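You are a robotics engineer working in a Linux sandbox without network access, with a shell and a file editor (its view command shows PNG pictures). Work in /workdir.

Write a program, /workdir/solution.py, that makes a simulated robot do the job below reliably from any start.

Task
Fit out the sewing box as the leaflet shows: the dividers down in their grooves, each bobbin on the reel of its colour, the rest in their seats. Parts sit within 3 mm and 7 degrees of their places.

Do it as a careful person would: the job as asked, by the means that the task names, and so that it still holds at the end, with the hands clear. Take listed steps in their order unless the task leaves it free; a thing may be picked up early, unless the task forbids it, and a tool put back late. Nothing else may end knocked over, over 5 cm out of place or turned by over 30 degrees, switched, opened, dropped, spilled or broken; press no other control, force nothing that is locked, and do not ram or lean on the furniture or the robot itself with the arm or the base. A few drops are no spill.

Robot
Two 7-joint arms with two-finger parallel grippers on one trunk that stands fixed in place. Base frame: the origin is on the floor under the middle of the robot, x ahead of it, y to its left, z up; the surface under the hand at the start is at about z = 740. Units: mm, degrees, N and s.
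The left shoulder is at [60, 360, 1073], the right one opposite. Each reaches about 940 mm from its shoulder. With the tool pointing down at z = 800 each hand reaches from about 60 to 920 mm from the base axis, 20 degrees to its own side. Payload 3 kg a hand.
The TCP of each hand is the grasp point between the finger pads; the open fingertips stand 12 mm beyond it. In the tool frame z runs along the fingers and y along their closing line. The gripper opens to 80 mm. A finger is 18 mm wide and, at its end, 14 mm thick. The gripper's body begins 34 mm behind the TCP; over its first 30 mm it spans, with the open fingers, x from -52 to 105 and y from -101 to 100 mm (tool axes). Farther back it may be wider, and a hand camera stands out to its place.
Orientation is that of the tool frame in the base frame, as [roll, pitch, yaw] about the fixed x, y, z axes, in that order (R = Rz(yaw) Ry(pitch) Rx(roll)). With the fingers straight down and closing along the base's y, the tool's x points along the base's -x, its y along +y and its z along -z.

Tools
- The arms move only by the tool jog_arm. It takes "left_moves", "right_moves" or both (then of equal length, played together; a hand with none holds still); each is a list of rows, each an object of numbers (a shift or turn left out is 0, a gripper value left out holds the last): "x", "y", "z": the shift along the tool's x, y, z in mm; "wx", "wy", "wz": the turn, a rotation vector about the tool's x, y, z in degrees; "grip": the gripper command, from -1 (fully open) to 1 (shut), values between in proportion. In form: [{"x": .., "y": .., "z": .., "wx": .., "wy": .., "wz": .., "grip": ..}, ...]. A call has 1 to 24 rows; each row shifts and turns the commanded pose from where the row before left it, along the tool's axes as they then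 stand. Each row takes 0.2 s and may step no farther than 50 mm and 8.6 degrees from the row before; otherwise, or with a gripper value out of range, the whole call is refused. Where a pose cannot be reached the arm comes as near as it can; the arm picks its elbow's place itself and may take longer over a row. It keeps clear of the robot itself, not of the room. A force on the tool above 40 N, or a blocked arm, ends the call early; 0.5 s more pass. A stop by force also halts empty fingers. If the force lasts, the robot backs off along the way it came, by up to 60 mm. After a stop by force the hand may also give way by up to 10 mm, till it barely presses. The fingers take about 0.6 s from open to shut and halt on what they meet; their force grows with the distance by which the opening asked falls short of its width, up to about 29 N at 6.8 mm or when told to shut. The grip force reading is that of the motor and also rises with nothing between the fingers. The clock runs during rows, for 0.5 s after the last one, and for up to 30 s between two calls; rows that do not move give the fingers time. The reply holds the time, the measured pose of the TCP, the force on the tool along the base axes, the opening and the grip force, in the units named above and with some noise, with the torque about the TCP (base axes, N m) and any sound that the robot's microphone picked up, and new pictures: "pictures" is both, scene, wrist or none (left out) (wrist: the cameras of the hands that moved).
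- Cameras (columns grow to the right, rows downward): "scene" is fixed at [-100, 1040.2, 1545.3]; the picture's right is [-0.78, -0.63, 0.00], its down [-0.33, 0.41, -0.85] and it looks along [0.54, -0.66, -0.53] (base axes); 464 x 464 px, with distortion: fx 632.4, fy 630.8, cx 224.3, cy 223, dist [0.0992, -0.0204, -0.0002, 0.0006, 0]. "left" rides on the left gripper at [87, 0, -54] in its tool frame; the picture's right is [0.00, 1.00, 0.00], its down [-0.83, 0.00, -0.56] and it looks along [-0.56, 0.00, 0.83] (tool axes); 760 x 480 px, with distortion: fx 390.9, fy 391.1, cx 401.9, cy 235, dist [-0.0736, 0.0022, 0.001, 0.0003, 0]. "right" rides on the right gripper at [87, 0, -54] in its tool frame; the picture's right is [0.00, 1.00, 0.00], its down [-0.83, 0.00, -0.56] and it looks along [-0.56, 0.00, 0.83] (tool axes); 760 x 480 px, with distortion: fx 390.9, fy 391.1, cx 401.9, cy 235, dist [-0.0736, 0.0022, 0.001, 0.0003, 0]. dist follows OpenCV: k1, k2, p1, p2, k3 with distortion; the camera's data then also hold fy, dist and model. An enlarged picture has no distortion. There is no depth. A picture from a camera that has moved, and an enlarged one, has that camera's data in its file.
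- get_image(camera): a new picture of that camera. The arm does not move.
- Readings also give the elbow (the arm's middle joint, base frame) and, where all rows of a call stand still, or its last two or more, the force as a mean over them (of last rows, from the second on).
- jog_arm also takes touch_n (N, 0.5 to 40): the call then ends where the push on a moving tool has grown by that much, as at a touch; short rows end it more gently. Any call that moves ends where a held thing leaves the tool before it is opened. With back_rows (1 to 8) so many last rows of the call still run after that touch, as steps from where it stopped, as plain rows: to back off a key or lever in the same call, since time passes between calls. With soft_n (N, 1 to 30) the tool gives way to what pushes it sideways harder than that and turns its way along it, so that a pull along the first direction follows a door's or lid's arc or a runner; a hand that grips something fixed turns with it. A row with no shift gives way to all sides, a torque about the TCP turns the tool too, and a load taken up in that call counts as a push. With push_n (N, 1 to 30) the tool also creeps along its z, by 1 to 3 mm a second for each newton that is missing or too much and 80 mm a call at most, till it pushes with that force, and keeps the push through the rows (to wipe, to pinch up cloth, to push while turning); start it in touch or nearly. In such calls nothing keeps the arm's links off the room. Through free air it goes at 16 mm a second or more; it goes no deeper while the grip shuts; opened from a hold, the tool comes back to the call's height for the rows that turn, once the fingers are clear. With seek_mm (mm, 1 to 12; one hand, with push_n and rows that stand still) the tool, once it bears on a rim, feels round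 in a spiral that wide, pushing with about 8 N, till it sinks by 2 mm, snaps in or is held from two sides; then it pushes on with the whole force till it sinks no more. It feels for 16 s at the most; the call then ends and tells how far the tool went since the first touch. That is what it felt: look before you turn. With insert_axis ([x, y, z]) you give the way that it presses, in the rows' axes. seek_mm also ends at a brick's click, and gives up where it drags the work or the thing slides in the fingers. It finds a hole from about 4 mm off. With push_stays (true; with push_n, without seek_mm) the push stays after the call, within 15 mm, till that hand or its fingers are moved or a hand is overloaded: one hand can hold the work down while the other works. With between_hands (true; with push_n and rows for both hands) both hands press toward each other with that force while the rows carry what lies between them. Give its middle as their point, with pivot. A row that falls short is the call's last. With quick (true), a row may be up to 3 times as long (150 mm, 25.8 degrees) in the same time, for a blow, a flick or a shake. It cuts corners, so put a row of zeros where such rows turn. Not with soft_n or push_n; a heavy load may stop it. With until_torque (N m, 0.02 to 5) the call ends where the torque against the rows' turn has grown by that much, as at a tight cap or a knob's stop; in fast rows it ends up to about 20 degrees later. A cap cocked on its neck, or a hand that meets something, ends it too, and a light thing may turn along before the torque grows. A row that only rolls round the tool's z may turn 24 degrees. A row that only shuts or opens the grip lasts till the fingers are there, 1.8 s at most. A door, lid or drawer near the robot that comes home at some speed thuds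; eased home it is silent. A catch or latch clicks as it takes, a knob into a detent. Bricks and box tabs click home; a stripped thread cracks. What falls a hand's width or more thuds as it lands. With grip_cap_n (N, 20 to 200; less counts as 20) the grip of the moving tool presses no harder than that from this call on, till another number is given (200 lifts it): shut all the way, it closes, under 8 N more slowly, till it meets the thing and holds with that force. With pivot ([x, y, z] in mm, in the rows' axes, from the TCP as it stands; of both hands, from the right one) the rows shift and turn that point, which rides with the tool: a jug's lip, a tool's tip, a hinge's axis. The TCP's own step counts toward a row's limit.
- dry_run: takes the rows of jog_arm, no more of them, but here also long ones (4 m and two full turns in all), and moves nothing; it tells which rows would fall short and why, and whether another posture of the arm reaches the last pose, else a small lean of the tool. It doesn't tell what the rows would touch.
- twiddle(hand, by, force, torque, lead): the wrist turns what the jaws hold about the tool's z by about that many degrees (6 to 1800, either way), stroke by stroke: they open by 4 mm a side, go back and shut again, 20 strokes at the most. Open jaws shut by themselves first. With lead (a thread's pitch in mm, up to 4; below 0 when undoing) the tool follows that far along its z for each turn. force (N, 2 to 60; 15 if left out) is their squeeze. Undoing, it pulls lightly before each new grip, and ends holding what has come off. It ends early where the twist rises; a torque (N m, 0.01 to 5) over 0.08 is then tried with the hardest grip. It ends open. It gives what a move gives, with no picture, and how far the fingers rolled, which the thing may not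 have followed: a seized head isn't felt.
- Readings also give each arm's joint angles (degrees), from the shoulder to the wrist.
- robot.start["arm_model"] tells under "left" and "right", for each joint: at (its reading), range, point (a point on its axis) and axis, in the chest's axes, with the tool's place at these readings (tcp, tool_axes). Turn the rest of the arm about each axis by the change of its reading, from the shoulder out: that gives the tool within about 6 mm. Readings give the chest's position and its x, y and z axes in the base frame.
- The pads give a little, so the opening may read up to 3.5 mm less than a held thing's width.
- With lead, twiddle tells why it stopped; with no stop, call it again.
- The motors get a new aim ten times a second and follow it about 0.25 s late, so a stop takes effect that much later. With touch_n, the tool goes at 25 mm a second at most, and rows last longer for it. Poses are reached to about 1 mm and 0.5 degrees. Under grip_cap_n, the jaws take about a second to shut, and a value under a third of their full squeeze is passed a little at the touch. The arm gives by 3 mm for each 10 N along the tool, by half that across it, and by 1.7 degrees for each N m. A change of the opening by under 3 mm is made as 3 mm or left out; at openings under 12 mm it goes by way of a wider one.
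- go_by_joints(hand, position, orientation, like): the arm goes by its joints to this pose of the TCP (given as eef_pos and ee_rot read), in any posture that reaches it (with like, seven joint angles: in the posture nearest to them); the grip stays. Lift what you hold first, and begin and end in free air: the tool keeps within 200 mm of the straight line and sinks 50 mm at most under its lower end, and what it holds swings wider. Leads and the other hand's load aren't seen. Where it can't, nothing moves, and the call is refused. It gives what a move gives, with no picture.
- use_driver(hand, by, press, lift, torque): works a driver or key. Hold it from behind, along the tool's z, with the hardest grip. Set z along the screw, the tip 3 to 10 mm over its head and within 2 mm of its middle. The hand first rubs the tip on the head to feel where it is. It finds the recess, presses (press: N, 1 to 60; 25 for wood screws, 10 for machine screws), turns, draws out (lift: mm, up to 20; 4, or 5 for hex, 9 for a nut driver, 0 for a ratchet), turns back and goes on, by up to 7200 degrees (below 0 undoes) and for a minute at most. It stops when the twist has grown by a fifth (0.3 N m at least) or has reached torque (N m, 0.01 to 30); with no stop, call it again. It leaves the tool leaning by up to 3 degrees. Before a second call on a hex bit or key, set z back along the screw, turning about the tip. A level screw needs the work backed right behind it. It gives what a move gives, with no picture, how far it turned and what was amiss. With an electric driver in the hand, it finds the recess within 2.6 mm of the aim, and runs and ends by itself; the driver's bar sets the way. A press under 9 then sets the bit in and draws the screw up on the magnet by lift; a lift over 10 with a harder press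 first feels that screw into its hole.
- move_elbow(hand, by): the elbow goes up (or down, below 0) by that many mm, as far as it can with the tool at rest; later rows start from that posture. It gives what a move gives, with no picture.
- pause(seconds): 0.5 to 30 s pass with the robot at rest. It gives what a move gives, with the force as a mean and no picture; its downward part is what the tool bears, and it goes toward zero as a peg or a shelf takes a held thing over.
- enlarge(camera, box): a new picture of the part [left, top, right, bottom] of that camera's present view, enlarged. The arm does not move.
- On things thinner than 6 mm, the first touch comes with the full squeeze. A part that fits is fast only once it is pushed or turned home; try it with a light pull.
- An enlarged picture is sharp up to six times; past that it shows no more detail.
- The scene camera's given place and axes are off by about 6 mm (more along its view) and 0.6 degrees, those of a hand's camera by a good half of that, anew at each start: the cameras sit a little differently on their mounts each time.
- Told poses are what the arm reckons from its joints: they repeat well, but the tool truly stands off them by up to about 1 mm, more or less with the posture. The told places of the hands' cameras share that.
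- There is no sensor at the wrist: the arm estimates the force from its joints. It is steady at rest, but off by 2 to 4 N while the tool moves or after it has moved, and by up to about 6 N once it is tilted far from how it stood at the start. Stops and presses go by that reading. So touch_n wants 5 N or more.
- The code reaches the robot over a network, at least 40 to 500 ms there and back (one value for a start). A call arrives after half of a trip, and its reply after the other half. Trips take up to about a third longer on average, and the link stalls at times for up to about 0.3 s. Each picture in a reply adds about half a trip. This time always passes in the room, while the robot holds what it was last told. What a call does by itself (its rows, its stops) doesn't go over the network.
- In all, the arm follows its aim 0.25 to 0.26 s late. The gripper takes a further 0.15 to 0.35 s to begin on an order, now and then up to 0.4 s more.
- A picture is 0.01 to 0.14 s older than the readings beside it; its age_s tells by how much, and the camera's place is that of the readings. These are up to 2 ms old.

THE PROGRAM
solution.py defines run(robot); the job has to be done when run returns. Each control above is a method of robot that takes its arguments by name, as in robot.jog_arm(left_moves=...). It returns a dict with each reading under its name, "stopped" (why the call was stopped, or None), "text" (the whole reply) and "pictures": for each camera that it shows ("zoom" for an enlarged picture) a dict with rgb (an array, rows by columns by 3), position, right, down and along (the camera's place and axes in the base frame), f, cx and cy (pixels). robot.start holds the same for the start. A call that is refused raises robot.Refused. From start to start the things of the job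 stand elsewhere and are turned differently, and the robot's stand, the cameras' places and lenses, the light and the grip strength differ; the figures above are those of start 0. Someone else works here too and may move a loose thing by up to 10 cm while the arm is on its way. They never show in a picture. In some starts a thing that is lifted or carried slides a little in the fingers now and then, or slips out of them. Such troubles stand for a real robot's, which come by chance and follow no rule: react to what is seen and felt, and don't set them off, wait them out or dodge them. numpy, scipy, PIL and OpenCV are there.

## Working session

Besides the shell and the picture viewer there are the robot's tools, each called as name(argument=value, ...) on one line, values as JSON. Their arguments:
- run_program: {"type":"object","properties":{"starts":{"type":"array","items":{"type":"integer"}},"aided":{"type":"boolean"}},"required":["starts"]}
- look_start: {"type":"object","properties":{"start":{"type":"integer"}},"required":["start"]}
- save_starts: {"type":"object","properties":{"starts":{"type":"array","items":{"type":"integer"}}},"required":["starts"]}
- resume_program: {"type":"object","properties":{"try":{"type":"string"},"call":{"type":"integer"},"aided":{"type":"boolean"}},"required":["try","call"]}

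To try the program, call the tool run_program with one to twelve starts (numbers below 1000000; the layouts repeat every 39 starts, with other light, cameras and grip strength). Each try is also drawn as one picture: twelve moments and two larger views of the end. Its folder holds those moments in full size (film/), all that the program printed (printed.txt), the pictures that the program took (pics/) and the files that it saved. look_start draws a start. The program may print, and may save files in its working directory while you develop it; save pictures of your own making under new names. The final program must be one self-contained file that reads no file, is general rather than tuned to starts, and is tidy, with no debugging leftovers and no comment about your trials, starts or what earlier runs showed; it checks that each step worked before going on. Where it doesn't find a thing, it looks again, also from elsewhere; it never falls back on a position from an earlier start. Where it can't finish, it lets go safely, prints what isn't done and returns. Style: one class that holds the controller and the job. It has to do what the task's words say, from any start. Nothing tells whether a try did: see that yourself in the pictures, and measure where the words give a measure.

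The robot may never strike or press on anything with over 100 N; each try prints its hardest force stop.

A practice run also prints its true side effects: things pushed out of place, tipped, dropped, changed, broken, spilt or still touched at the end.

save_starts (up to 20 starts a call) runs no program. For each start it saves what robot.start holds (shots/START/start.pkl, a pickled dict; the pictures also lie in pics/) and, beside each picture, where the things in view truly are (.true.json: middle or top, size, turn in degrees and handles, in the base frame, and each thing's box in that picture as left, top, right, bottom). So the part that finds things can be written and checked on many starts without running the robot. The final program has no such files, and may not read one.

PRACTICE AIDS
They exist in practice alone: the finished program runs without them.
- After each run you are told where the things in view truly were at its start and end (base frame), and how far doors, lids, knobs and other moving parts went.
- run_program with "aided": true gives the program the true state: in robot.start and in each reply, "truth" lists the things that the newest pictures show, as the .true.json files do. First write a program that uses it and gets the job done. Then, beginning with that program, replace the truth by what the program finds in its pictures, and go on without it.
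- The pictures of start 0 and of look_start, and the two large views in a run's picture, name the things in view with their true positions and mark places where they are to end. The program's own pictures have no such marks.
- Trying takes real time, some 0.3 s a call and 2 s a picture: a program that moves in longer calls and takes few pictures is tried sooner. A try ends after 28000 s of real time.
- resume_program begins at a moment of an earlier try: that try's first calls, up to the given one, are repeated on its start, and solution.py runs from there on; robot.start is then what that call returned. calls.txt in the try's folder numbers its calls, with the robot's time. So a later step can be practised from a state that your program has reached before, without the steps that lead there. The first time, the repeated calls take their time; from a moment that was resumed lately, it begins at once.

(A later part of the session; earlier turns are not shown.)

run_program(starts=[624,664,704,744,784,825,865,906,946,986,1027,1067], aided=true)

```text
start 624: the program ran to its end; ended at 720 s after 250 calls; force stops 0; side effects: none; picture: runs/038_start624/film.png
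truly, at the start (base frame, mm): sewing box middle [471.0, 194.0, 774.0], turned -35.0 degrees; long divider middle [693.0, 483.0, 759.0], turned 4.0 degrees; short divider middle [695.0, 447.0, 759.0], turned 4.0 degrees; short divider middle [698.0, 411.0, 759.0], turned 4.0 degrees; red cotton reel middle [693.0, 174.0, 760.0], turned -11.0 degrees; red bobbin middle [832.0, -180.0, 746.0], turned 47.0 degrees; yellow cotton reel middle [364.0, -42.0, 760.0], turned 55.0 degrees; yellow bobbin middle [504.0, -216.0, 746.0], turned -144.0 degrees; green cotton reel middle [516.0, -66.0, 760.0], turned -149.0 degrees; green bobbin middle [788.0, 157.0, 746.0], turned -129.0 degrees; blue cotton reel middle [777.0, 215.0, 760.0], turned -106.0 degrees; blue bobbin middle [560.0, -138.0, 746.0], turned -90.0 degrees; purple cotton reel middle [678.0, -245.0, 760.0], turned -7.0 degrees; purple bobbin middle [673.0, 272.0, 746.0], turned 84.0 degrees; needle tube middle [742.0, 38.0, 772.0], turned 68.0 degrees; round tape measure middle [640.0, -155.0, 750.0], turned -127.0 degrees
truly, at the end (base frame, mm): sewing box middle [471.0, 195.0, 774.0], turned -35.0 degrees; long divider middle [471.0, 194.0, 765.0], turned -35.0 degrees; short divider middle [507.0, 168.0, 765.0], turned 55.0 degrees; short divider middle [434.0, 220.0, 765.0], turned 55.0 degrees; red cotton reel middle [405.0, 290.0, 772.0], turned -27.0 degrees; red bobbin middle [405.0, 291.0, 798.0], turned -28.0 degrees; yellow cotton reel middle [439.0, 267.0, 772.0], turned -10.0 degrees; yellow bobbin middle [439.0, 267.0, 798.0], turned -100.0 degrees; green cotton reel middle [478.0, 239.0, 772.0], turned -59.0 degrees; green bobbin middle [477.0, 238.0, 798.0], turned -128.0 degrees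; blue cotton reel middle [550.0, 188.0, 772.0], turned -111.0 degrees; blue bobbin middle [550.0, 189.0, 798.0], turned -65.0 degrees; purple cotton reel middle [583.0, 165.0, 772.0], turned -42.0 degrees; purple bobbin middle [583.0, 165.0, 798.0], turned 69.0 degrees; needle tube middle [511.0, 215.0, 784.0], turned 73.0 degrees; round tape measure middle [376.0, 213.0, 762.0], turned -52.0 degrees
#18 survey [470.79 194.36 739.58   0.     0.   -35.19] []
red reel: the fingers did not get hold of it
The box is fitted out.
#250 end 720.3 cpu 42

start 664: the program ran to its end; ended at 664 s after 237 calls; force stops 0; side effects: none; picture: runs/038_start664/film.png
truly, at the start (base frame, mm): sewing box middle [481.0, 147.0, 774.0], turned 135.0 degrees; long divider middle [642.0, 419.0, 759.0], turned 17.0 degrees; short divider middle [653.0, 385.0, 759.0], turned 17.0 degrees; short divider middle [663.0, 350.0, 759.0], turned 17.0 degrees; red cotton reel middle [780.0, -217.0, 760.0], turned 47.0 degrees; red bobbin middle [732.0, 7.0, 746.0], turned 70.0 degrees; yellow cotton reel middle [591.0, -44.0, 760.0], turned 90.0 degrees; yellow bobbin middle [567.0, -100.0, 746.0], turned -61.0 degrees; green cotton reel middle [563.0, -277.0, 760.0], turned 117.0 degrees; green bobbin middle [347.0, -47.0, 746.0], turned 34.0 degrees; blue cotton reel middle [713.0, 205.0, 760.0], turned -114.0 degrees; blue bobbin middle [691.0, -4.0, 746.0], turned 17.0 degrees; purple cotton reel middle [625.0, -184.0, 760.0], turned -22.0 degrees; purple bobbin middle [710.0, 79.0, 746.0], turned 58.0 degrees; needle tube middle [545.0, -53.0, 772.0], turned 46.0 degrees; round tape measure middle [485.0, -226.0, 750.0], turned -85.0 degrees
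truly, at the end (base frame, mm): sewing box middle [480.0, 146.0, 774.0], turned 135.0 degrees; long divider middle [481.0, 147.0, 765.0], turned -45.0 degrees; short divider middle [513.0, 115.0, 765.0], turned -135.0 degrees; short divider middle [449.0, 178.0, 765.0], turned -135.0 degrees; red cotton reel middle [530.0, 42.0, 772.0], turned 3.0 degrees; red bobbin middle [530.0, 41.0, 798.0], turned 61.0 degrees; yellow cotton reel middle [501.0, 70.0, 772.0], turned 45.0 degrees; yellow bobbin middle [501.0, 70.0, 798.0], turned 0.0 degrees; green cotton reel middle [466.0, 104.0, 772.0], turned -133.0 degrees; green bobbin middle [467.0, 104.0, 798.0], turned 39.0 degrees; blue cotton reel middle [405.0, 166.0, 772.0], turned -129.0 degrees; blue bobbin middle [404.0, 166.0, 798.0], turned 47.0 degrees; purple cotton reel middle [375.0, 194.0, 772.0], turned 78.0 degrees; purple bobbin middle [375.0, 194.0, 798.0], turned 53.0 degrees; needle tube middle [437.0, 132.0, 784.0], turned 96.0 degrees; round tape measure middle [570.0, 112.0, 762.0], turned 85.0 degrees
#18 survey [481.19 146.4  739.9    0.     0.   135.14] []
#130 SLID purple reel [-2.6 -1.   0.2] 1
#174 SLID blue bobbin [-2.9  0.4  0.1] 0
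The box is fitted out.
#237 end 664.2 cpu 37

start 704: the program ran to its end; ended at 692 s after 237 calls; force stops 0; side effects: none; picture: runs/038_start704/film.png
truly, at the start (base frame, mm): sewing box middle [633.0, 130.0, 774.0], turned -90.0 degrees; long divider middle [615.0, 448.0, 759.0], turned 16.0 degrees; short divider middle [625.0, 414.0, 759.0], turned 16.0 degrees; short divider middle [635.0, 379.0, 759.0], turned 16.0 degrees; red cotton reel middle [386.0, -160.0, 760.0], turned 78.0 degrees; red bobbin middle [786.0, -42.0, 746.0], turned -124.0 degrees; yellow cotton reel middle [842.0, -93.0, 760.0], turned 47.0 degrees; yellow bobbin middle [671.0, -314.0, 746.0], turned 83.0 degrees; green cotton reel middle [709.0, -81.0, 760.0], turned -68.0 degrees; green bobbin middle [785.0, -260.0, 746.0], turned 161.0 degrees; blue cotton reel middle [562.0, -220.0, 760.0], turned 102.0 degrees; blue bobbin middle [890.0, -165.0, 746.0], turned 167.0 degrees; purple cotton reel middle [666.0, -249.0, 760.0], turned -72.0 degrees; purple bobbin middle [769.0, 173.0, 746.0], turned -151.0 degrees; needle tube middle [651.0, -138.0, 772.0], turned -83.0 degrees; round tape measure middle [444.0, 78.0, 750.0], turned -26.0 degrees
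truly, at the end (base frame, mm): sewing box middle [633.0, 130.0, 774.0], turned -90.0 degrees; long divider middle [633.0, 130.0, 765.0], turned -90.0 degrees; short divider middle [633.0, 175.0, 765.0], turned 0.0 degrees; short divider middle [634.0, 85.0, 765.0], turned 0.0 degrees; red cotton reel middle [673.0, 238.0, 772.0], turned 63.0 degrees; red bobbin middle [674.0, 239.0, 798.0], turned -44.0 degrees; yellow cotton reel middle [674.0, 198.0, 772.0], turned 112.0 degrees; yellow bobbin middle [674.0, 198.0, 798.0], turned -58.0 degrees; green cotton reel middle [673.0, 150.0, 772.0], turned -43.0 degrees; green bobbin middle [674.0, 150.0, 798.0], turned -171.0 degrees; blue cotton reel middle [673.0, 62.0, 772.0], turned 153.0 degrees; blue bobbin middle [674.0, 62.0, 798.0], turned -68.0 degrees; purple cotton reel middle [673.0, 21.0, 772.0], turned -7.0 degrees; purple bobbin middle [674.0, 21.0, 798.0], turned -31.0 degrees; needle tube middle [674.0, 109.0, 784.0], turned -63.0 degrees; round tape measure middle [595.0, 217.0, 762.0], turned -26.0 degrees
#18 survey [632.75 129.54 739.88   0.     0.   -90.  ] []
#24 SLID long divider [-0.6 -0.4  2.6] 0
#120 insert stopped at 2.9
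The box is fitted out.
#237 end 691.3 cpu 37

start 744: the program ran to its end; ended at 975 s after 316 calls; force stops 0; side effects: none; picture: runs/038_start744/film.png
truly, at the start (base frame, mm): sewing box middle [452.0, 262.0, 774.0], turned 23.0 degrees; long divider middle [527.0, 519.0, 759.0], turned -6.0 degrees; short divider middle [523.0, 483.0, 759.0], turned -6.0 degrees; short divider middle [520.0, 448.0, 759.0], turned -6.0 degrees; red cotton reel middle [705.0, 44.0, 760.0], turned 142.0 degrees; red bobbin middle [451.0, -139.0, 746.0], turned -144.0 degrees; yellow cotton reel middle [703.0, 273.0, 760.0], turned -173.0 degrees; yellow bobbin middle [407.0, 52.0, 746.0], turned 129.0 degrees; green cotton reel middle [509.0, 46.0, 760.0], turned 49.0 degrees; green bobbin middle [500.0, -90.0, 746.0], turned -9.0 degrees; blue cotton reel middle [698.0, -111.0, 760.0], turned 144.0 degrees; blue bobbin middle [353.0, 2.0, 746.0], turned 122.0 degrees; purple cotton reel middle [613.0, 68.0, 760.0], turned -130.0 degrees; purple bobbin middle [731.0, 169.0, 746.0], turned 63.0 degrees; needle tube middle [744.0, -156.0, 772.0], turned 19.0 degrees; round tape measure middle [311.0, 81.0, 750.0], turned 153.0 degrees
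truly, at the end (base frame, mm): sewing box middle [452.0, 262.0, 774.0], turned 23.0 degrees; long divider middle [452.0, 262.0, 765.0], turned 23.0 degrees; short divider middle [411.0, 244.0, 765.0], turned -67.0 degrees; short divider middle [494.0, 279.0, 765.0], turned -67.0 degrees; red cotton reel middle [336.0, 256.0, 772.0], turned 177.0 degrees; red bobbin middle [337.0, 256.0, 798.0], turned -119.0 degrees; yellow cotton reel middle [374.0, 272.0, 772.0], turned -158.0 degrees; yellow bobbin middle [374.0, 271.0, 798.0], turned 149.0 degrees; green cotton reel middle [419.0, 290.0, 772.0], turned 78.0 degrees; green bobbin middle [419.0, 291.0, 798.0], turned 26.0 degrees; blue cotton reel middle [499.0, 325.0, 772.0], turned -20.0 degrees; blue bobbin middle [499.0, 325.0, 798.0], turned 162.0 degrees; purple cotton reel middle [537.0, 341.0, 772.0], turned -95.0 degrees; purple bobbin middle [537.0, 341.0, 798.0], turned 78.0 degrees; needle tube middle [456.0, 307.0, 784.0], turned -40.0 degrees; round tape measure middle [387.0, 191.0, 762.0], turned -94.0 degrees
#18 survey [452.4  262.09 739.93   0.     0.    23.  ] []
#60 by joints left [-25.4, -29.0, 0.2, 150.8, 0.1, 58.4, -25.5]
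#102 by joints left [-25.3, -29.2, 0.2, 150.9, -0.1, 58.3, -25.1]
#164   ! row 7 (right hand): the held thing left the tool; the comman 
green bobbin: it slipped out of the fingers
#202 by joints left [-25.3, -29.1, 0.0, 150.9, 0.2, 58.4, -25.5]
#229   ! row 14 (right hand): the held thing left the tool; the comma 
needle tube: it slipped out of the fingers
#245 set_down
#264 set_down
The box is fitted out.
#316 end 974.6 cpu 91

start 784: the program ran to its end; ended at 694 s after 251 calls; force stops 0; side effects: none; picture: runs/038_start784/film.png
truly, at the start (base frame, mm): sewing box middle [647.0, 210.0, 774.0], turned 3.0 degrees; long divider middle [591.0, 439.0, 759.0], turned 16.0 degrees; short divider middle [600.0, 404.0, 759.0], turned 16.0 degrees; short divider middle [610.0, 370.0, 759.0], turned 16.0 degrees; red cotton reel middle [624.0, 71.0, 760.0], turned 63.0 degrees; red bobbin middle [715.0, 38.0, 746.0], turned 110.0 degrees; yellow cotton reel middle [808.0, -153.0, 760.0], turned 20.0 degrees; yellow bobbin middle [700.0, -47.0, 746.0], turned -36.0 degrees; green cotton reel middle [415.0, -115.0, 760.0], turned 44.0 degrees; green bobbin middle [747.0, -60.0, 746.0], turned -62.0 degrees; blue cotton reel middle [789.0, 10.0, 760.0], turned 28.0 degrees; blue bobbin middle [666.0, 0.0, 746.0], turned -51.0 degrees; purple cotton reel middle [773.0, 80.0, 760.0], turned 67.0 degrees; purple bobbin middle [651.0, -354.0, 746.0], turned 139.0 degrees; needle tube middle [673.0, -99.0, 772.0], turned 14.0 degrees; round tape measure middle [549.0, -152.0, 750.0], turned -129.0 degrees
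truly, at the end (base frame, mm): sewing box middle [646.0, 210.0, 774.0], turned 4.0 degrees; long divider middle [646.0, 210.0, 765.0], turned 4.0 degrees; short divider middle [601.0, 208.0, 765.0], turned -86.0 degrees; short divider middle [691.0, 213.0, 765.0], turned -86.0 degrees; red cotton reel middle [535.0, 243.0, 772.0], turned 78.0 degrees; red bobbin middle [536.0, 244.0, 798.0], turned 125.0 degrees; yellow cotton reel middle [576.0, 247.0, 772.0], turned 31.0 degrees; yellow bobbin middle [577.0, 246.0, 798.0], turned -11.0 degrees; green cotton reel middle [624.0, 249.0, 772.0], turned 89.0 degrees; green bobbin middle [624.0, 250.0, 798.0], turned 98.0 degrees; blue cotton reel middle [712.0, 254.0, 772.0], turned -152.0 degrees; blue bobbin middle [712.0, 254.0, 798.0], turned -36.0 degrees; purple cotton reel middle [753.0, 257.0, 772.0], turned 88.0 degrees; purple bobbin middle [753.0, 258.0, 798.0], turned 139.0 degrees; needle tube middle [665.0, 252.0, 784.0], turned 39.0 degrees; round tape measure middle [561.0, 166.0, 762.0], turned -99.0 degrees
#18 survey [645.86 210.31 739.52   0.     0.     3.58] []
#188 set_down
The box is fitted out.
#251 end 694.3 cpu 37

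start 825: the program ran to its end; ended at 667 s after 253 calls; force stops 0; side effects: none; picture: runs/038_start825/film.png
truly, at the start (base frame, mm): sewing box middle [683.0, 180.0, 774.0], turned -177.0 degrees; long divider middle [623.0, 438.0, 759.0], turned -23.0 degrees; short divider middle [609.0, 405.0, 759.0], turned -23.0 degrees; short divider middle [595.0, 372.0, 759.0], turned -23.0 degrees; red cotton reel middle [473.0, 110.0, 760.0], turned 59.0 degrees; red bobbin middle [808.0, -196.0, 746.0], turned -179.0 degrees; yellow cotton reel middle [863.0, 122.0, 760.0], turned -122.0 degrees; yellow bobbin middle [592.0, -83.0, 746.0], turned 50.0 degrees; green cotton reel middle [812.0, -279.0, 760.0], turned -161.0 degrees; green bobbin middle [642.0, -70.0, 746.0], turned 116.0 degrees; blue cotton reel middle [906.0, -163.0, 760.0], turned -55.0 degrees; blue bobbin middle [793.0, -72.0, 746.0], turned 167.0 degrees; purple cotton reel middle [491.0, -249.0, 760.0], turned -130.0 degrees; purple bobbin middle [737.0, -6.0, 746.0], turned 127.0 degrees; needle tube middle [736.0, -236.0, 772.0], turned 39.0 degrees; round tape measure middle [454.0, -183.0, 750.0], turned -111.0 degrees
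truly, at the end (base frame, mm): sewing box middle [683.0, 179.0, 774.0], turned -177.0 degrees; long divider middle [683.0, 180.0, 765.0], turned 3.0 degrees; short divider middle [728.0, 182.0, 765.0], turned -87.0 degrees; short divider middle [638.0, 177.0, 765.0], turned -87.0 degrees; red cotton reel middle [794.0, 146.0, 772.0], turned 74.0 degrees; red bobbin middle [795.0, 145.0, 798.0], turned -170.0 degrees; yellow cotton reel middle [754.0, 144.0, 772.0], turned 68.0 degrees; yellow bobbin middle [754.0, 144.0, 798.0], turned 70.0 degrees; green cotton reel middle [706.0, 141.0, 772.0], turned 85.0 degrees; green bobbin middle [706.0, 141.0, 798.0], turned 136.0 degrees; blue cotton reel middle [617.0, 136.0, 772.0], turned -64.0 degrees; blue bobbin middle [617.0, 135.0, 798.0], turned 72.0 degrees; purple cotton reel middle [577.0, 133.0, 772.0], turned -125.0 degrees; purple bobbin middle [576.0, 134.0, 798.0], turned 117.0 degrees; needle tube middle [664.0, 138.0, 784.0], turned 64.0 degrees; round tape measure middle [769.0, 223.0, 762.0], turned 179.0 degrees
#18 survey [ 683.34  180.43  740.11   -0.     -0.   -176.65] []
#136 set_down
#222 set_down
The box is fitted out.
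#253 end 667.1 cpu 35

start 865: the program ran to its end; ended at 648 s after 231 calls; force stops 0; side effects: none; picture: runs/038_start865/film.png
truly, at the start (base frame, mm): sewing box middle [493.0, 118.0, 774.0], turned 174.0 degrees; long divider middle [563.0, 504.0, 759.0], turned 6.0 degrees; short divider middle [567.0, 468.0, 759.0], turned 6.0 degrees; short divider middle [571.0, 433.0, 759.0], turned 6.0 degrees; red cotton reel middle [774.0, -48.0, 760.0], turned -98.0 degrees; red bobbin middle [477.0, -62.0, 746.0], turned -111.0 degrees; yellow cotton reel middle [590.0, -169.0, 760.0], turned -171.0 degrees; yellow bobbin middle [693.0, 232.0, 746.0], turned 125.0 degrees; green cotton reel middle [504.0, 262.0, 760.0], turned 54.0 degrees; green bobbin middle [654.0, 330.0, 746.0], turned -167.0 degrees; blue cotton reel middle [735.0, -119.0, 760.0], turned -158.0 degrees; blue bobbin middle [730.0, 33.0, 746.0], turned 156.0 degrees; purple cotton reel middle [682.0, 182.0, 760.0], turned -129.0 degrees; purple bobbin middle [525.0, -98.0, 746.0], turned -130.0 degrees; needle tube middle [757.0, 98.0, 772.0], turned -141.0 degrees; round tape measure middle [592.0, -39.0, 750.0], turned 115.0 degrees
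truly, at the end (base frame, mm): sewing box middle [493.0, 118.0, 774.0], turned 174.0 degrees; long divider middle [493.0, 118.0, 765.0], turned -6.0 degrees; short divider middle [537.0, 114.0, 765.0], turned -96.0 degrees; short divider middle [448.0, 123.0, 765.0], turned -96.0 degrees; red cotton reel middle [597.0, 67.0, 772.0], turned -113.0 degrees; red bobbin middle [597.0, 67.0, 798.0], turned -106.0 degrees; yellow cotton reel middle [556.0, 71.0, 772.0], turned 174.0 degrees; yellow bobbin middle [556.0, 71.0, 798.0], turned 110.0 degrees; green cotton reel middle [509.0, 77.0, 772.0], turned 44.0 degrees; green bobbin middle [509.0, 76.0, 798.0], turned 168.0 degrees; blue cotton reel middle [421.0, 85.0, 772.0], turned -178.0 degrees; blue bobbin middle [421.0, 84.0, 798.0], turned -175.0 degrees; purple cotton reel middle [381.0, 89.0, 772.0], turned -135.0 degrees; purple bobbin middle [381.0, 89.0, 798.0], turned -100.0 degrees; needle tube middle [468.0, 81.0, 784.0], turned -160.0 degrees; round tape measure middle [584.0, 148.0, 762.0], turned -65.0 degrees
#18 survey [492.92 117.87 739.99   0.     0.   174.34] []
The box is fitted out.
#231 end 647.5 cpu 37

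start 906: the program ran to its end; ended at 867 s after 305 calls; force stops 0; side effects: none; picture: runs/038_start906/film.png
truly, at the start (base frame, mm): sewing box middle [674.0, 134.0, 774.0], turned -91.0 degrees; long divider middle [722.0, 437.0, 759.0], turned -30.0 degrees; short divider middle [704.0, 406.0, 759.0], turned -30.0 degrees; short divider middle [686.0, 375.0, 759.0], turned -30.0 degrees; red cotton reel middle [864.0, -223.0, 760.0], turned 93.0 degrees; red bobbin middle [495.0, 120.0, 746.0], turned -142.0 degrees; yellow cotton reel middle [744.0, -114.0, 760.0], turned 111.0 degrees; yellow bobbin middle [448.0, 70.0, 746.0], turned -130.0 degrees; green cotton reel middle [819.0, -94.0, 760.0], turned 13.0 degrees; green bobbin middle [507.0, 22.0, 746.0], turned 93.0 degrees; blue cotton reel middle [585.0, -43.0, 760.0], turned 152.0 degrees; blue bobbin middle [747.0, -341.0, 746.0], turned -169.0 degrees; purple cotton reel middle [831.0, 141.0, 760.0], turned 96.0 degrees; purple bobbin middle [710.0, -238.0, 746.0], turned 101.0 degrees; needle tube middle [770.0, -196.0, 772.0], turned 152.0 degrees; round tape measure middle [678.0, -181.0, 750.0], turned -154.0 degrees
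truly, at the end (base frame, mm): sewing box middle [674.0, 134.0, 774.0], turned -91.0 degrees; long divider middle [674.0, 134.0, 765.0], turned -91.0 degrees; short divider middle [675.0, 179.0, 765.0], turned -1.0 degrees; short divider middle [673.0, 89.0, 765.0], turned -1.0 degrees; red cotton reel middle [717.0, 242.0, 772.0], turned 63.0 degrees; red bobbin middle [718.0, 242.0, 798.0], turned -122.0 degrees; yellow cotton reel middle [716.0, 200.0, 772.0], turned 71.0 degrees; yellow bobbin middle [717.0, 201.0, 798.0], turned -84.0 degrees; green cotton reel middle [715.0, 152.0, 772.0], turned -52.0 degrees; green bobbin middle [715.0, 153.0, 798.0], turned 119.0 degrees; blue cotton reel middle [712.0, 66.0, 772.0], turned -164.0 degrees; blue bobbin middle [713.0, 65.0, 798.0], turned -134.0 degrees; purple cotton reel middle [712.0, 24.0, 772.0], turned 176.0 degrees; purple bobbin middle [712.0, 25.0, 798.0], turned 131.0 degrees; needle tube middle [714.0, 112.0, 784.0], turned 7.0 degrees; round tape measure middle [637.0, 224.0, 762.0], turned 47.0 degrees
#18 survey [673.92 133.76 740.84  -0.    -0.   -91.18] []
#79 set_down
#103 set_down
yellow reel: it is not where it was
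#142 set_down
#167 SLID blue reel [0.6 0.  3.3] 1
#170 insert stopped at 3.2
#175 by joints right [2.7, -36.2, -12.2, 155.4, -8.2, 60.5, -3.1]
#201   ! row 2 (left hand): the held thing left the tool; the command 
yellow bobbin: it slipped out of the fingers
The box is fitted out.
#305 end 867.2 cpu 48

start 946: the program ran to its end; ended at 717 s after 250 calls; force stops 0; side effects: none; picture: runs/038_start946/film.png
truly, at the start (base frame, mm): sewing box middle [607.0, 179.0, 774.0], turned -92.0 degrees; long divider middle [619.0, 450.0, 759.0], turned -14.0 degrees; short divider middle [610.0, 415.0, 759.0], turned -14.0 degrees; short divider middle [601.0, 381.0, 759.0], turned -14.0 degrees; red cotton reel middle [564.0, -5.0, 760.0], turned 34.0 degrees; red bobbin middle [715.0, -67.0, 746.0], turned 53.0 degrees; yellow cotton reel middle [671.0, -282.0, 760.0], turned -13.0 degrees; yellow bobbin middle [787.0, 42.0, 746.0], turned 145.0 degrees; green cotton reel middle [583.0, -232.0, 760.0], turned 96.0 degrees; green bobbin middle [734.0, 96.0, 746.0], turned 95.0 degrees; blue cotton reel middle [458.0, 209.0, 760.0], turned 108.0 degrees; blue bobbin middle [776.0, 235.0, 746.0], turned 14.0 degrees; purple cotton reel middle [527.0, -68.0, 760.0], turned 133.0 degrees; purple bobbin middle [796.0, -237.0, 746.0], turned 68.0 degrees; needle tube middle [659.0, -5.0, 772.0], turned 111.0 degrees; round tape measure middle [856.0, -178.0, 750.0], turned 53.0 degrees
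truly, at the end (base frame, mm): sewing box middle [608.0, 179.0, 774.0], turned -92.0 degrees; long divider middle [607.0, 179.0, 765.0], turned -92.0 degrees; short divider middle [609.0, 224.0, 765.0], turned -2.0 degrees; short divider middle [606.0, 133.0, 765.0], turned -2.0 degrees; red cotton reel middle [651.0, 286.0, 772.0], turned 29.0 degrees; red bobbin middle [652.0, 287.0, 798.0], turned 69.0 degrees; yellow cotton reel middle [650.0, 245.0, 772.0], turned -44.0 degrees; yellow bobbin middle [650.0, 245.0, 798.0], turned -80.0 degrees; green cotton reel middle [649.0, 198.0, 772.0], turned -44.0 degrees; green bobbin middle [649.0, 197.0, 798.0], turned 110.0 degrees; blue cotton reel middle [645.0, 109.0, 772.0], turned 53.0 degrees; blue bobbin middle [646.0, 109.0, 798.0], turned -6.0 degrees; purple cotton reel middle [644.0, 68.0, 772.0], turned 178.0 degrees; purple bobbin middle [644.0, 69.0, 798.0], turned 98.0 degrees; needle tube middle [647.0, 157.0, 784.0], turned 126.0 degrees; round tape measure middle [572.0, 267.0, 762.0], turned 83.0 degrees
#18 survey [607.18 179.06 739.88  -0.    -0.   -91.84] []
#92 set_down
#211 by joints left [3.4, -32.7, -27.2, 150.5, -16.6, 60.3, -11.5]
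The box is fitted out.
#250 end 716.4 cpu 43

start 986: the program ran to its end; ended at 677 s after 246 calls; force stops 0; side effects: none; picture: runs/038_start986/film.png
truly, at the start (base frame, mm): sewing box middle [522.0, 308.0, 774.0], turned -8.0 degrees; long divider middle [575.0, 526.0, 759.0], turned -8.0 degrees; short divider middle [570.0, 490.0, 759.0], turned -8.0 degrees; short divider middle [565.0, 455.0, 759.0], turned -8.0 degrees; red cotton reel middle [699.0, 89.0, 760.0], turned -174.0 degrees; red bobbin middle [535.0, 51.0, 746.0], turned 3.0 degrees; yellow cotton reel middle [765.0, -148.0, 760.0], turned 41.0 degrees; yellow bobbin middle [695.0, -184.0, 746.0], turned -78.0 degrees; green cotton reel middle [538.0, 6.0, 760.0], turned -146.0 degrees; green bobbin middle [684.0, 171.0, 746.0], turned 24.0 degrees; blue cotton reel middle [631.0, -57.0, 760.0], turned 133.0 degrees; blue bobbin middle [527.0, 107.0, 746.0], turned 145.0 degrees; purple cotton reel middle [474.0, -4.0, 760.0], turned 73.0 degrees; purple bobbin middle [753.0, 26.0, 746.0], turned -135.0 degrees; needle tube middle [755.0, 88.0, 772.0], turned 8.0 degrees; round tape measure middle [602.0, 51.0, 750.0], turned -127.0 degrees
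truly, at the end (base frame, mm): sewing box middle [522.0, 308.0, 774.0], turned -8.0 degrees; long divider middle [522.0, 308.0, 765.0], turned -8.0 degrees; short divider middle [477.0, 314.0, 765.0], turned 82.0 degrees; short divider middle [566.0, 303.0, 765.0], turned 82.0 degrees; red cotton reel middle [419.0, 363.0, 772.0], turned -144.0 degrees; red bobbin middle [420.0, 363.0, 798.0], turned 42.0 degrees; yellow cotton reel middle [460.0, 357.0, 772.0], turned 61.0 degrees; yellow bobbin middle [460.0, 358.0, 798.0], turned 107.0 degrees; green cotton reel middle [508.0, 351.0, 772.0], turned -111.0 degrees; green bobbin middle [508.0, 350.0, 798.0], turned 39.0 degrees; blue cotton reel middle [595.0, 339.0, 772.0], turned 167.0 degrees; blue bobbin middle [595.0, 339.0, 798.0], turned 170.0 degrees; purple cotton reel middle [635.0, 333.0, 772.0], turned 108.0 degrees; purple bobbin middle [635.0, 332.0, 798.0], turned 169.0 degrees; needle tube middle [549.0, 345.0, 784.0], turned 23.0 degrees; round tape measure middle [430.0, 282.0, 762.0], turned -56.0 degrees
#19 survey [520.94 308.81 739.79   0.     0.    -7.7 ] []
#92 set_down
The box is fitted out.
#246 end 676.8 cpu 38

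start 1027: the program ran to its end; ended at 768 s after 245 calls; force stops 0; side effects: none; picture: runs/038_start1027/film.png
truly, at the start (base frame, mm): sewing box middle [598.0, 204.0, 774.0], turned -170.0 degrees; long divider middle [652.0, 492.0, 759.0], turned 5.0 degrees; short divider middle [655.0, 456.0, 759.0], turned 5.0 degrees; short divider middle [658.0, 420.0, 759.0], turned 5.0 degrees; red cotton reel middle [745.0, -107.0, 760.0], turned -108.0 degrees; red bobbin middle [578.0, 32.0, 746.0], turned -29.0 degrees; yellow cotton reel middle [357.0, -129.0, 760.0], turned -104.0 degrees; yellow bobbin middle [609.0, -15.0, 746.0], turned 69.0 degrees; green cotton reel middle [704.0, 45.0, 760.0], turned -53.0 degrees; green bobbin middle [347.0, -57.0, 746.0], turned 167.0 degrees; blue cotton reel middle [628.0, 38.0, 760.0], turned 146.0 degrees; blue bobbin middle [359.0, 98.0, 746.0], turned -54.0 degrees; purple cotton reel middle [735.0, -255.0, 760.0], turned -2.0 degrees; purple bobbin middle [647.0, -125.0, 746.0], turned -158.0 degrees; needle tube middle [833.0, -248.0, 772.0], turned 128.0 degrees; round tape measure middle [560.0, -74.0, 750.0], turned 99.0 degrees
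truly, at the end (base frame, mm): sewing box middle [598.0, 204.0, 774.0], turned -170.0 degrees; long divider middle [598.0, 204.0, 765.0], turned 10.0 degrees; short divider middle [554.0, 197.0, 765.0], turned -80.0 degrees; short divider middle [642.0, 212.0, 765.0], turned -80.0 degrees; red cotton reel middle [713.0, 184.0, 772.0], turned -78.0 degrees; red bobbin middle [712.0, 185.0, 798.0], turned -14.0 degrees; yellow cotton reel middle [672.0, 177.0, 772.0], turned 41.0 degrees; yellow bobbin middle [672.0, 177.0, 798.0], turned 85.0 degrees; green cotton reel middle [625.0, 169.0, 772.0], turned -28.0 degrees; green bobbin middle [625.0, 169.0, 798.0], turned 162.0 degrees; blue cotton reel middle [538.0, 152.0, 772.0], turned 171.0 degrees; blue bobbin middle [539.0, 152.0, 798.0], turned -38.0 degrees; purple cotton reel middle [497.0, 145.0, 772.0], turned -6.0 degrees; purple bobbin middle [498.0, 146.0, 798.0], turned -128.0 degrees; needle tube middle [584.0, 161.0, 784.0], turned 163.0 degrees; round tape measure middle [678.0, 258.0, 762.0], turned 19.0 degrees
#18 survey [ 598.52  204.75  740.39   -0.     -0.   -169.51] []
#78 set_down
The box is fitted out.
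#245 end 767.6 cpu 38

start 1067: the program ran to its end; ended at 807 s after 278 calls; force stops 0; side effects: none; picture: runs/038_start1067/film.png
truly, at the start (base frame, mm): sewing box middle [695.0, 200.0, 774.0], turned -82.0 degrees; long divider middle [662.0, 470.0, 759.0], turned -23.0 degrees; short divider middle [648.0, 437.0, 759.0], turned -23.0 degrees; short divider middle [634.0, 404.0, 759.0], turned -23.0 degrees; red cotton reel middle [509.0, 196.0, 760.0], turned 135.0 degrees; red bobbin middle [525.0, 119.0, 746.0], turned 77.0 degrees; yellow cotton reel middle [618.0, -163.0, 760.0], turned -158.0 degrees; yellow bobbin middle [734.0, -16.0, 746.0], turned -135.0 degrees; green cotton reel middle [555.0, -141.0, 760.0], turned -146.0 degrees; green bobbin middle [489.0, -159.0, 746.0], turned -87.0 degrees; blue cotton reel middle [927.0, -141.0, 760.0], turned 43.0 degrees; blue bobbin middle [780.0, -152.0, 746.0], turned 165.0 degrees; purple cotton reel middle [718.0, -106.0, 760.0], turned -89.0 degrees; purple bobbin middle [580.0, -33.0, 746.0], turned 49.0 degrees; needle tube middle [516.0, -254.0, 772.0], turned 125.0 degrees; round tape measure middle [837.0, -84.0, 750.0], turned -115.0 degrees
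truly, at the end (base frame, mm): sewing box middle [696.0, 200.0, 774.0], turned -82.0 degrees; long divider middle [696.0, 200.0, 765.0], turned -82.0 degrees; short divider middle [690.0, 244.0, 765.0], turned 8.0 degrees; short divider middle [702.0, 156.0, 765.0], turned 8.0 degrees; red cotton reel middle [721.0, 313.0, 772.0], turned 90.0 degrees; red bobbin middle [721.0, 313.0, 798.0], turned 107.0 degrees; yellow cotton reel middle [727.0, 272.0, 772.0], turned 177.0 degrees; yellow bobbin middle [727.0, 273.0, 798.0], turned -99.0 degrees; green cotton reel middle [734.0, 225.0, 772.0], turned -153.0 degrees; green bobbin middle [734.0, 225.0, 798.0], turned -46.0 degrees; blue cotton reel middle [746.0, 139.0, 772.0], turned -12.0 degrees; blue bobbin middle [746.0, 138.0, 798.0], turned -165.0 degrees; purple cotton reel middle [751.0, 98.0, 772.0], turned 41.0 degrees; purple bobbin middle [751.0, 97.0, 798.0], turned 69.0 degrees; needle tube middle [739.0, 185.0, 784.0], turned 145.0 degrees; round tape measure middle [646.0, 282.0, 762.0], turned -111.0 degrees
#18 survey [695.36 199.92 739.85   0.     0.   -81.94] []
green reel: it is not where it was
#126 set_down
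#190 set_down
#259 set_down
The box is fitted out.
#278 end 807.3 cpu 42
```

```bash
cd /workdir && wc -l src/*.py && cat dev/build.py
```

```text
  190 src/a_head.py
  535 src/b_see.py
  408 src/c_move.py
  421 src/d_job.py
 1554 total
import sys,glob
s=''.join(open(f).read() for f in sorted(glob.glob('/workdir/src/*.py')))
if 'final' not in sys.argv:
    s+=open('/workdir/dev/debug.py').read().replace('#HOOK',''.join(open(a).read() for a in sys.argv[1:]))
compile(s,'s','exec');open('/workdir/solution.py','w').write(s);print(len(s.split('\n')),'lines')
```

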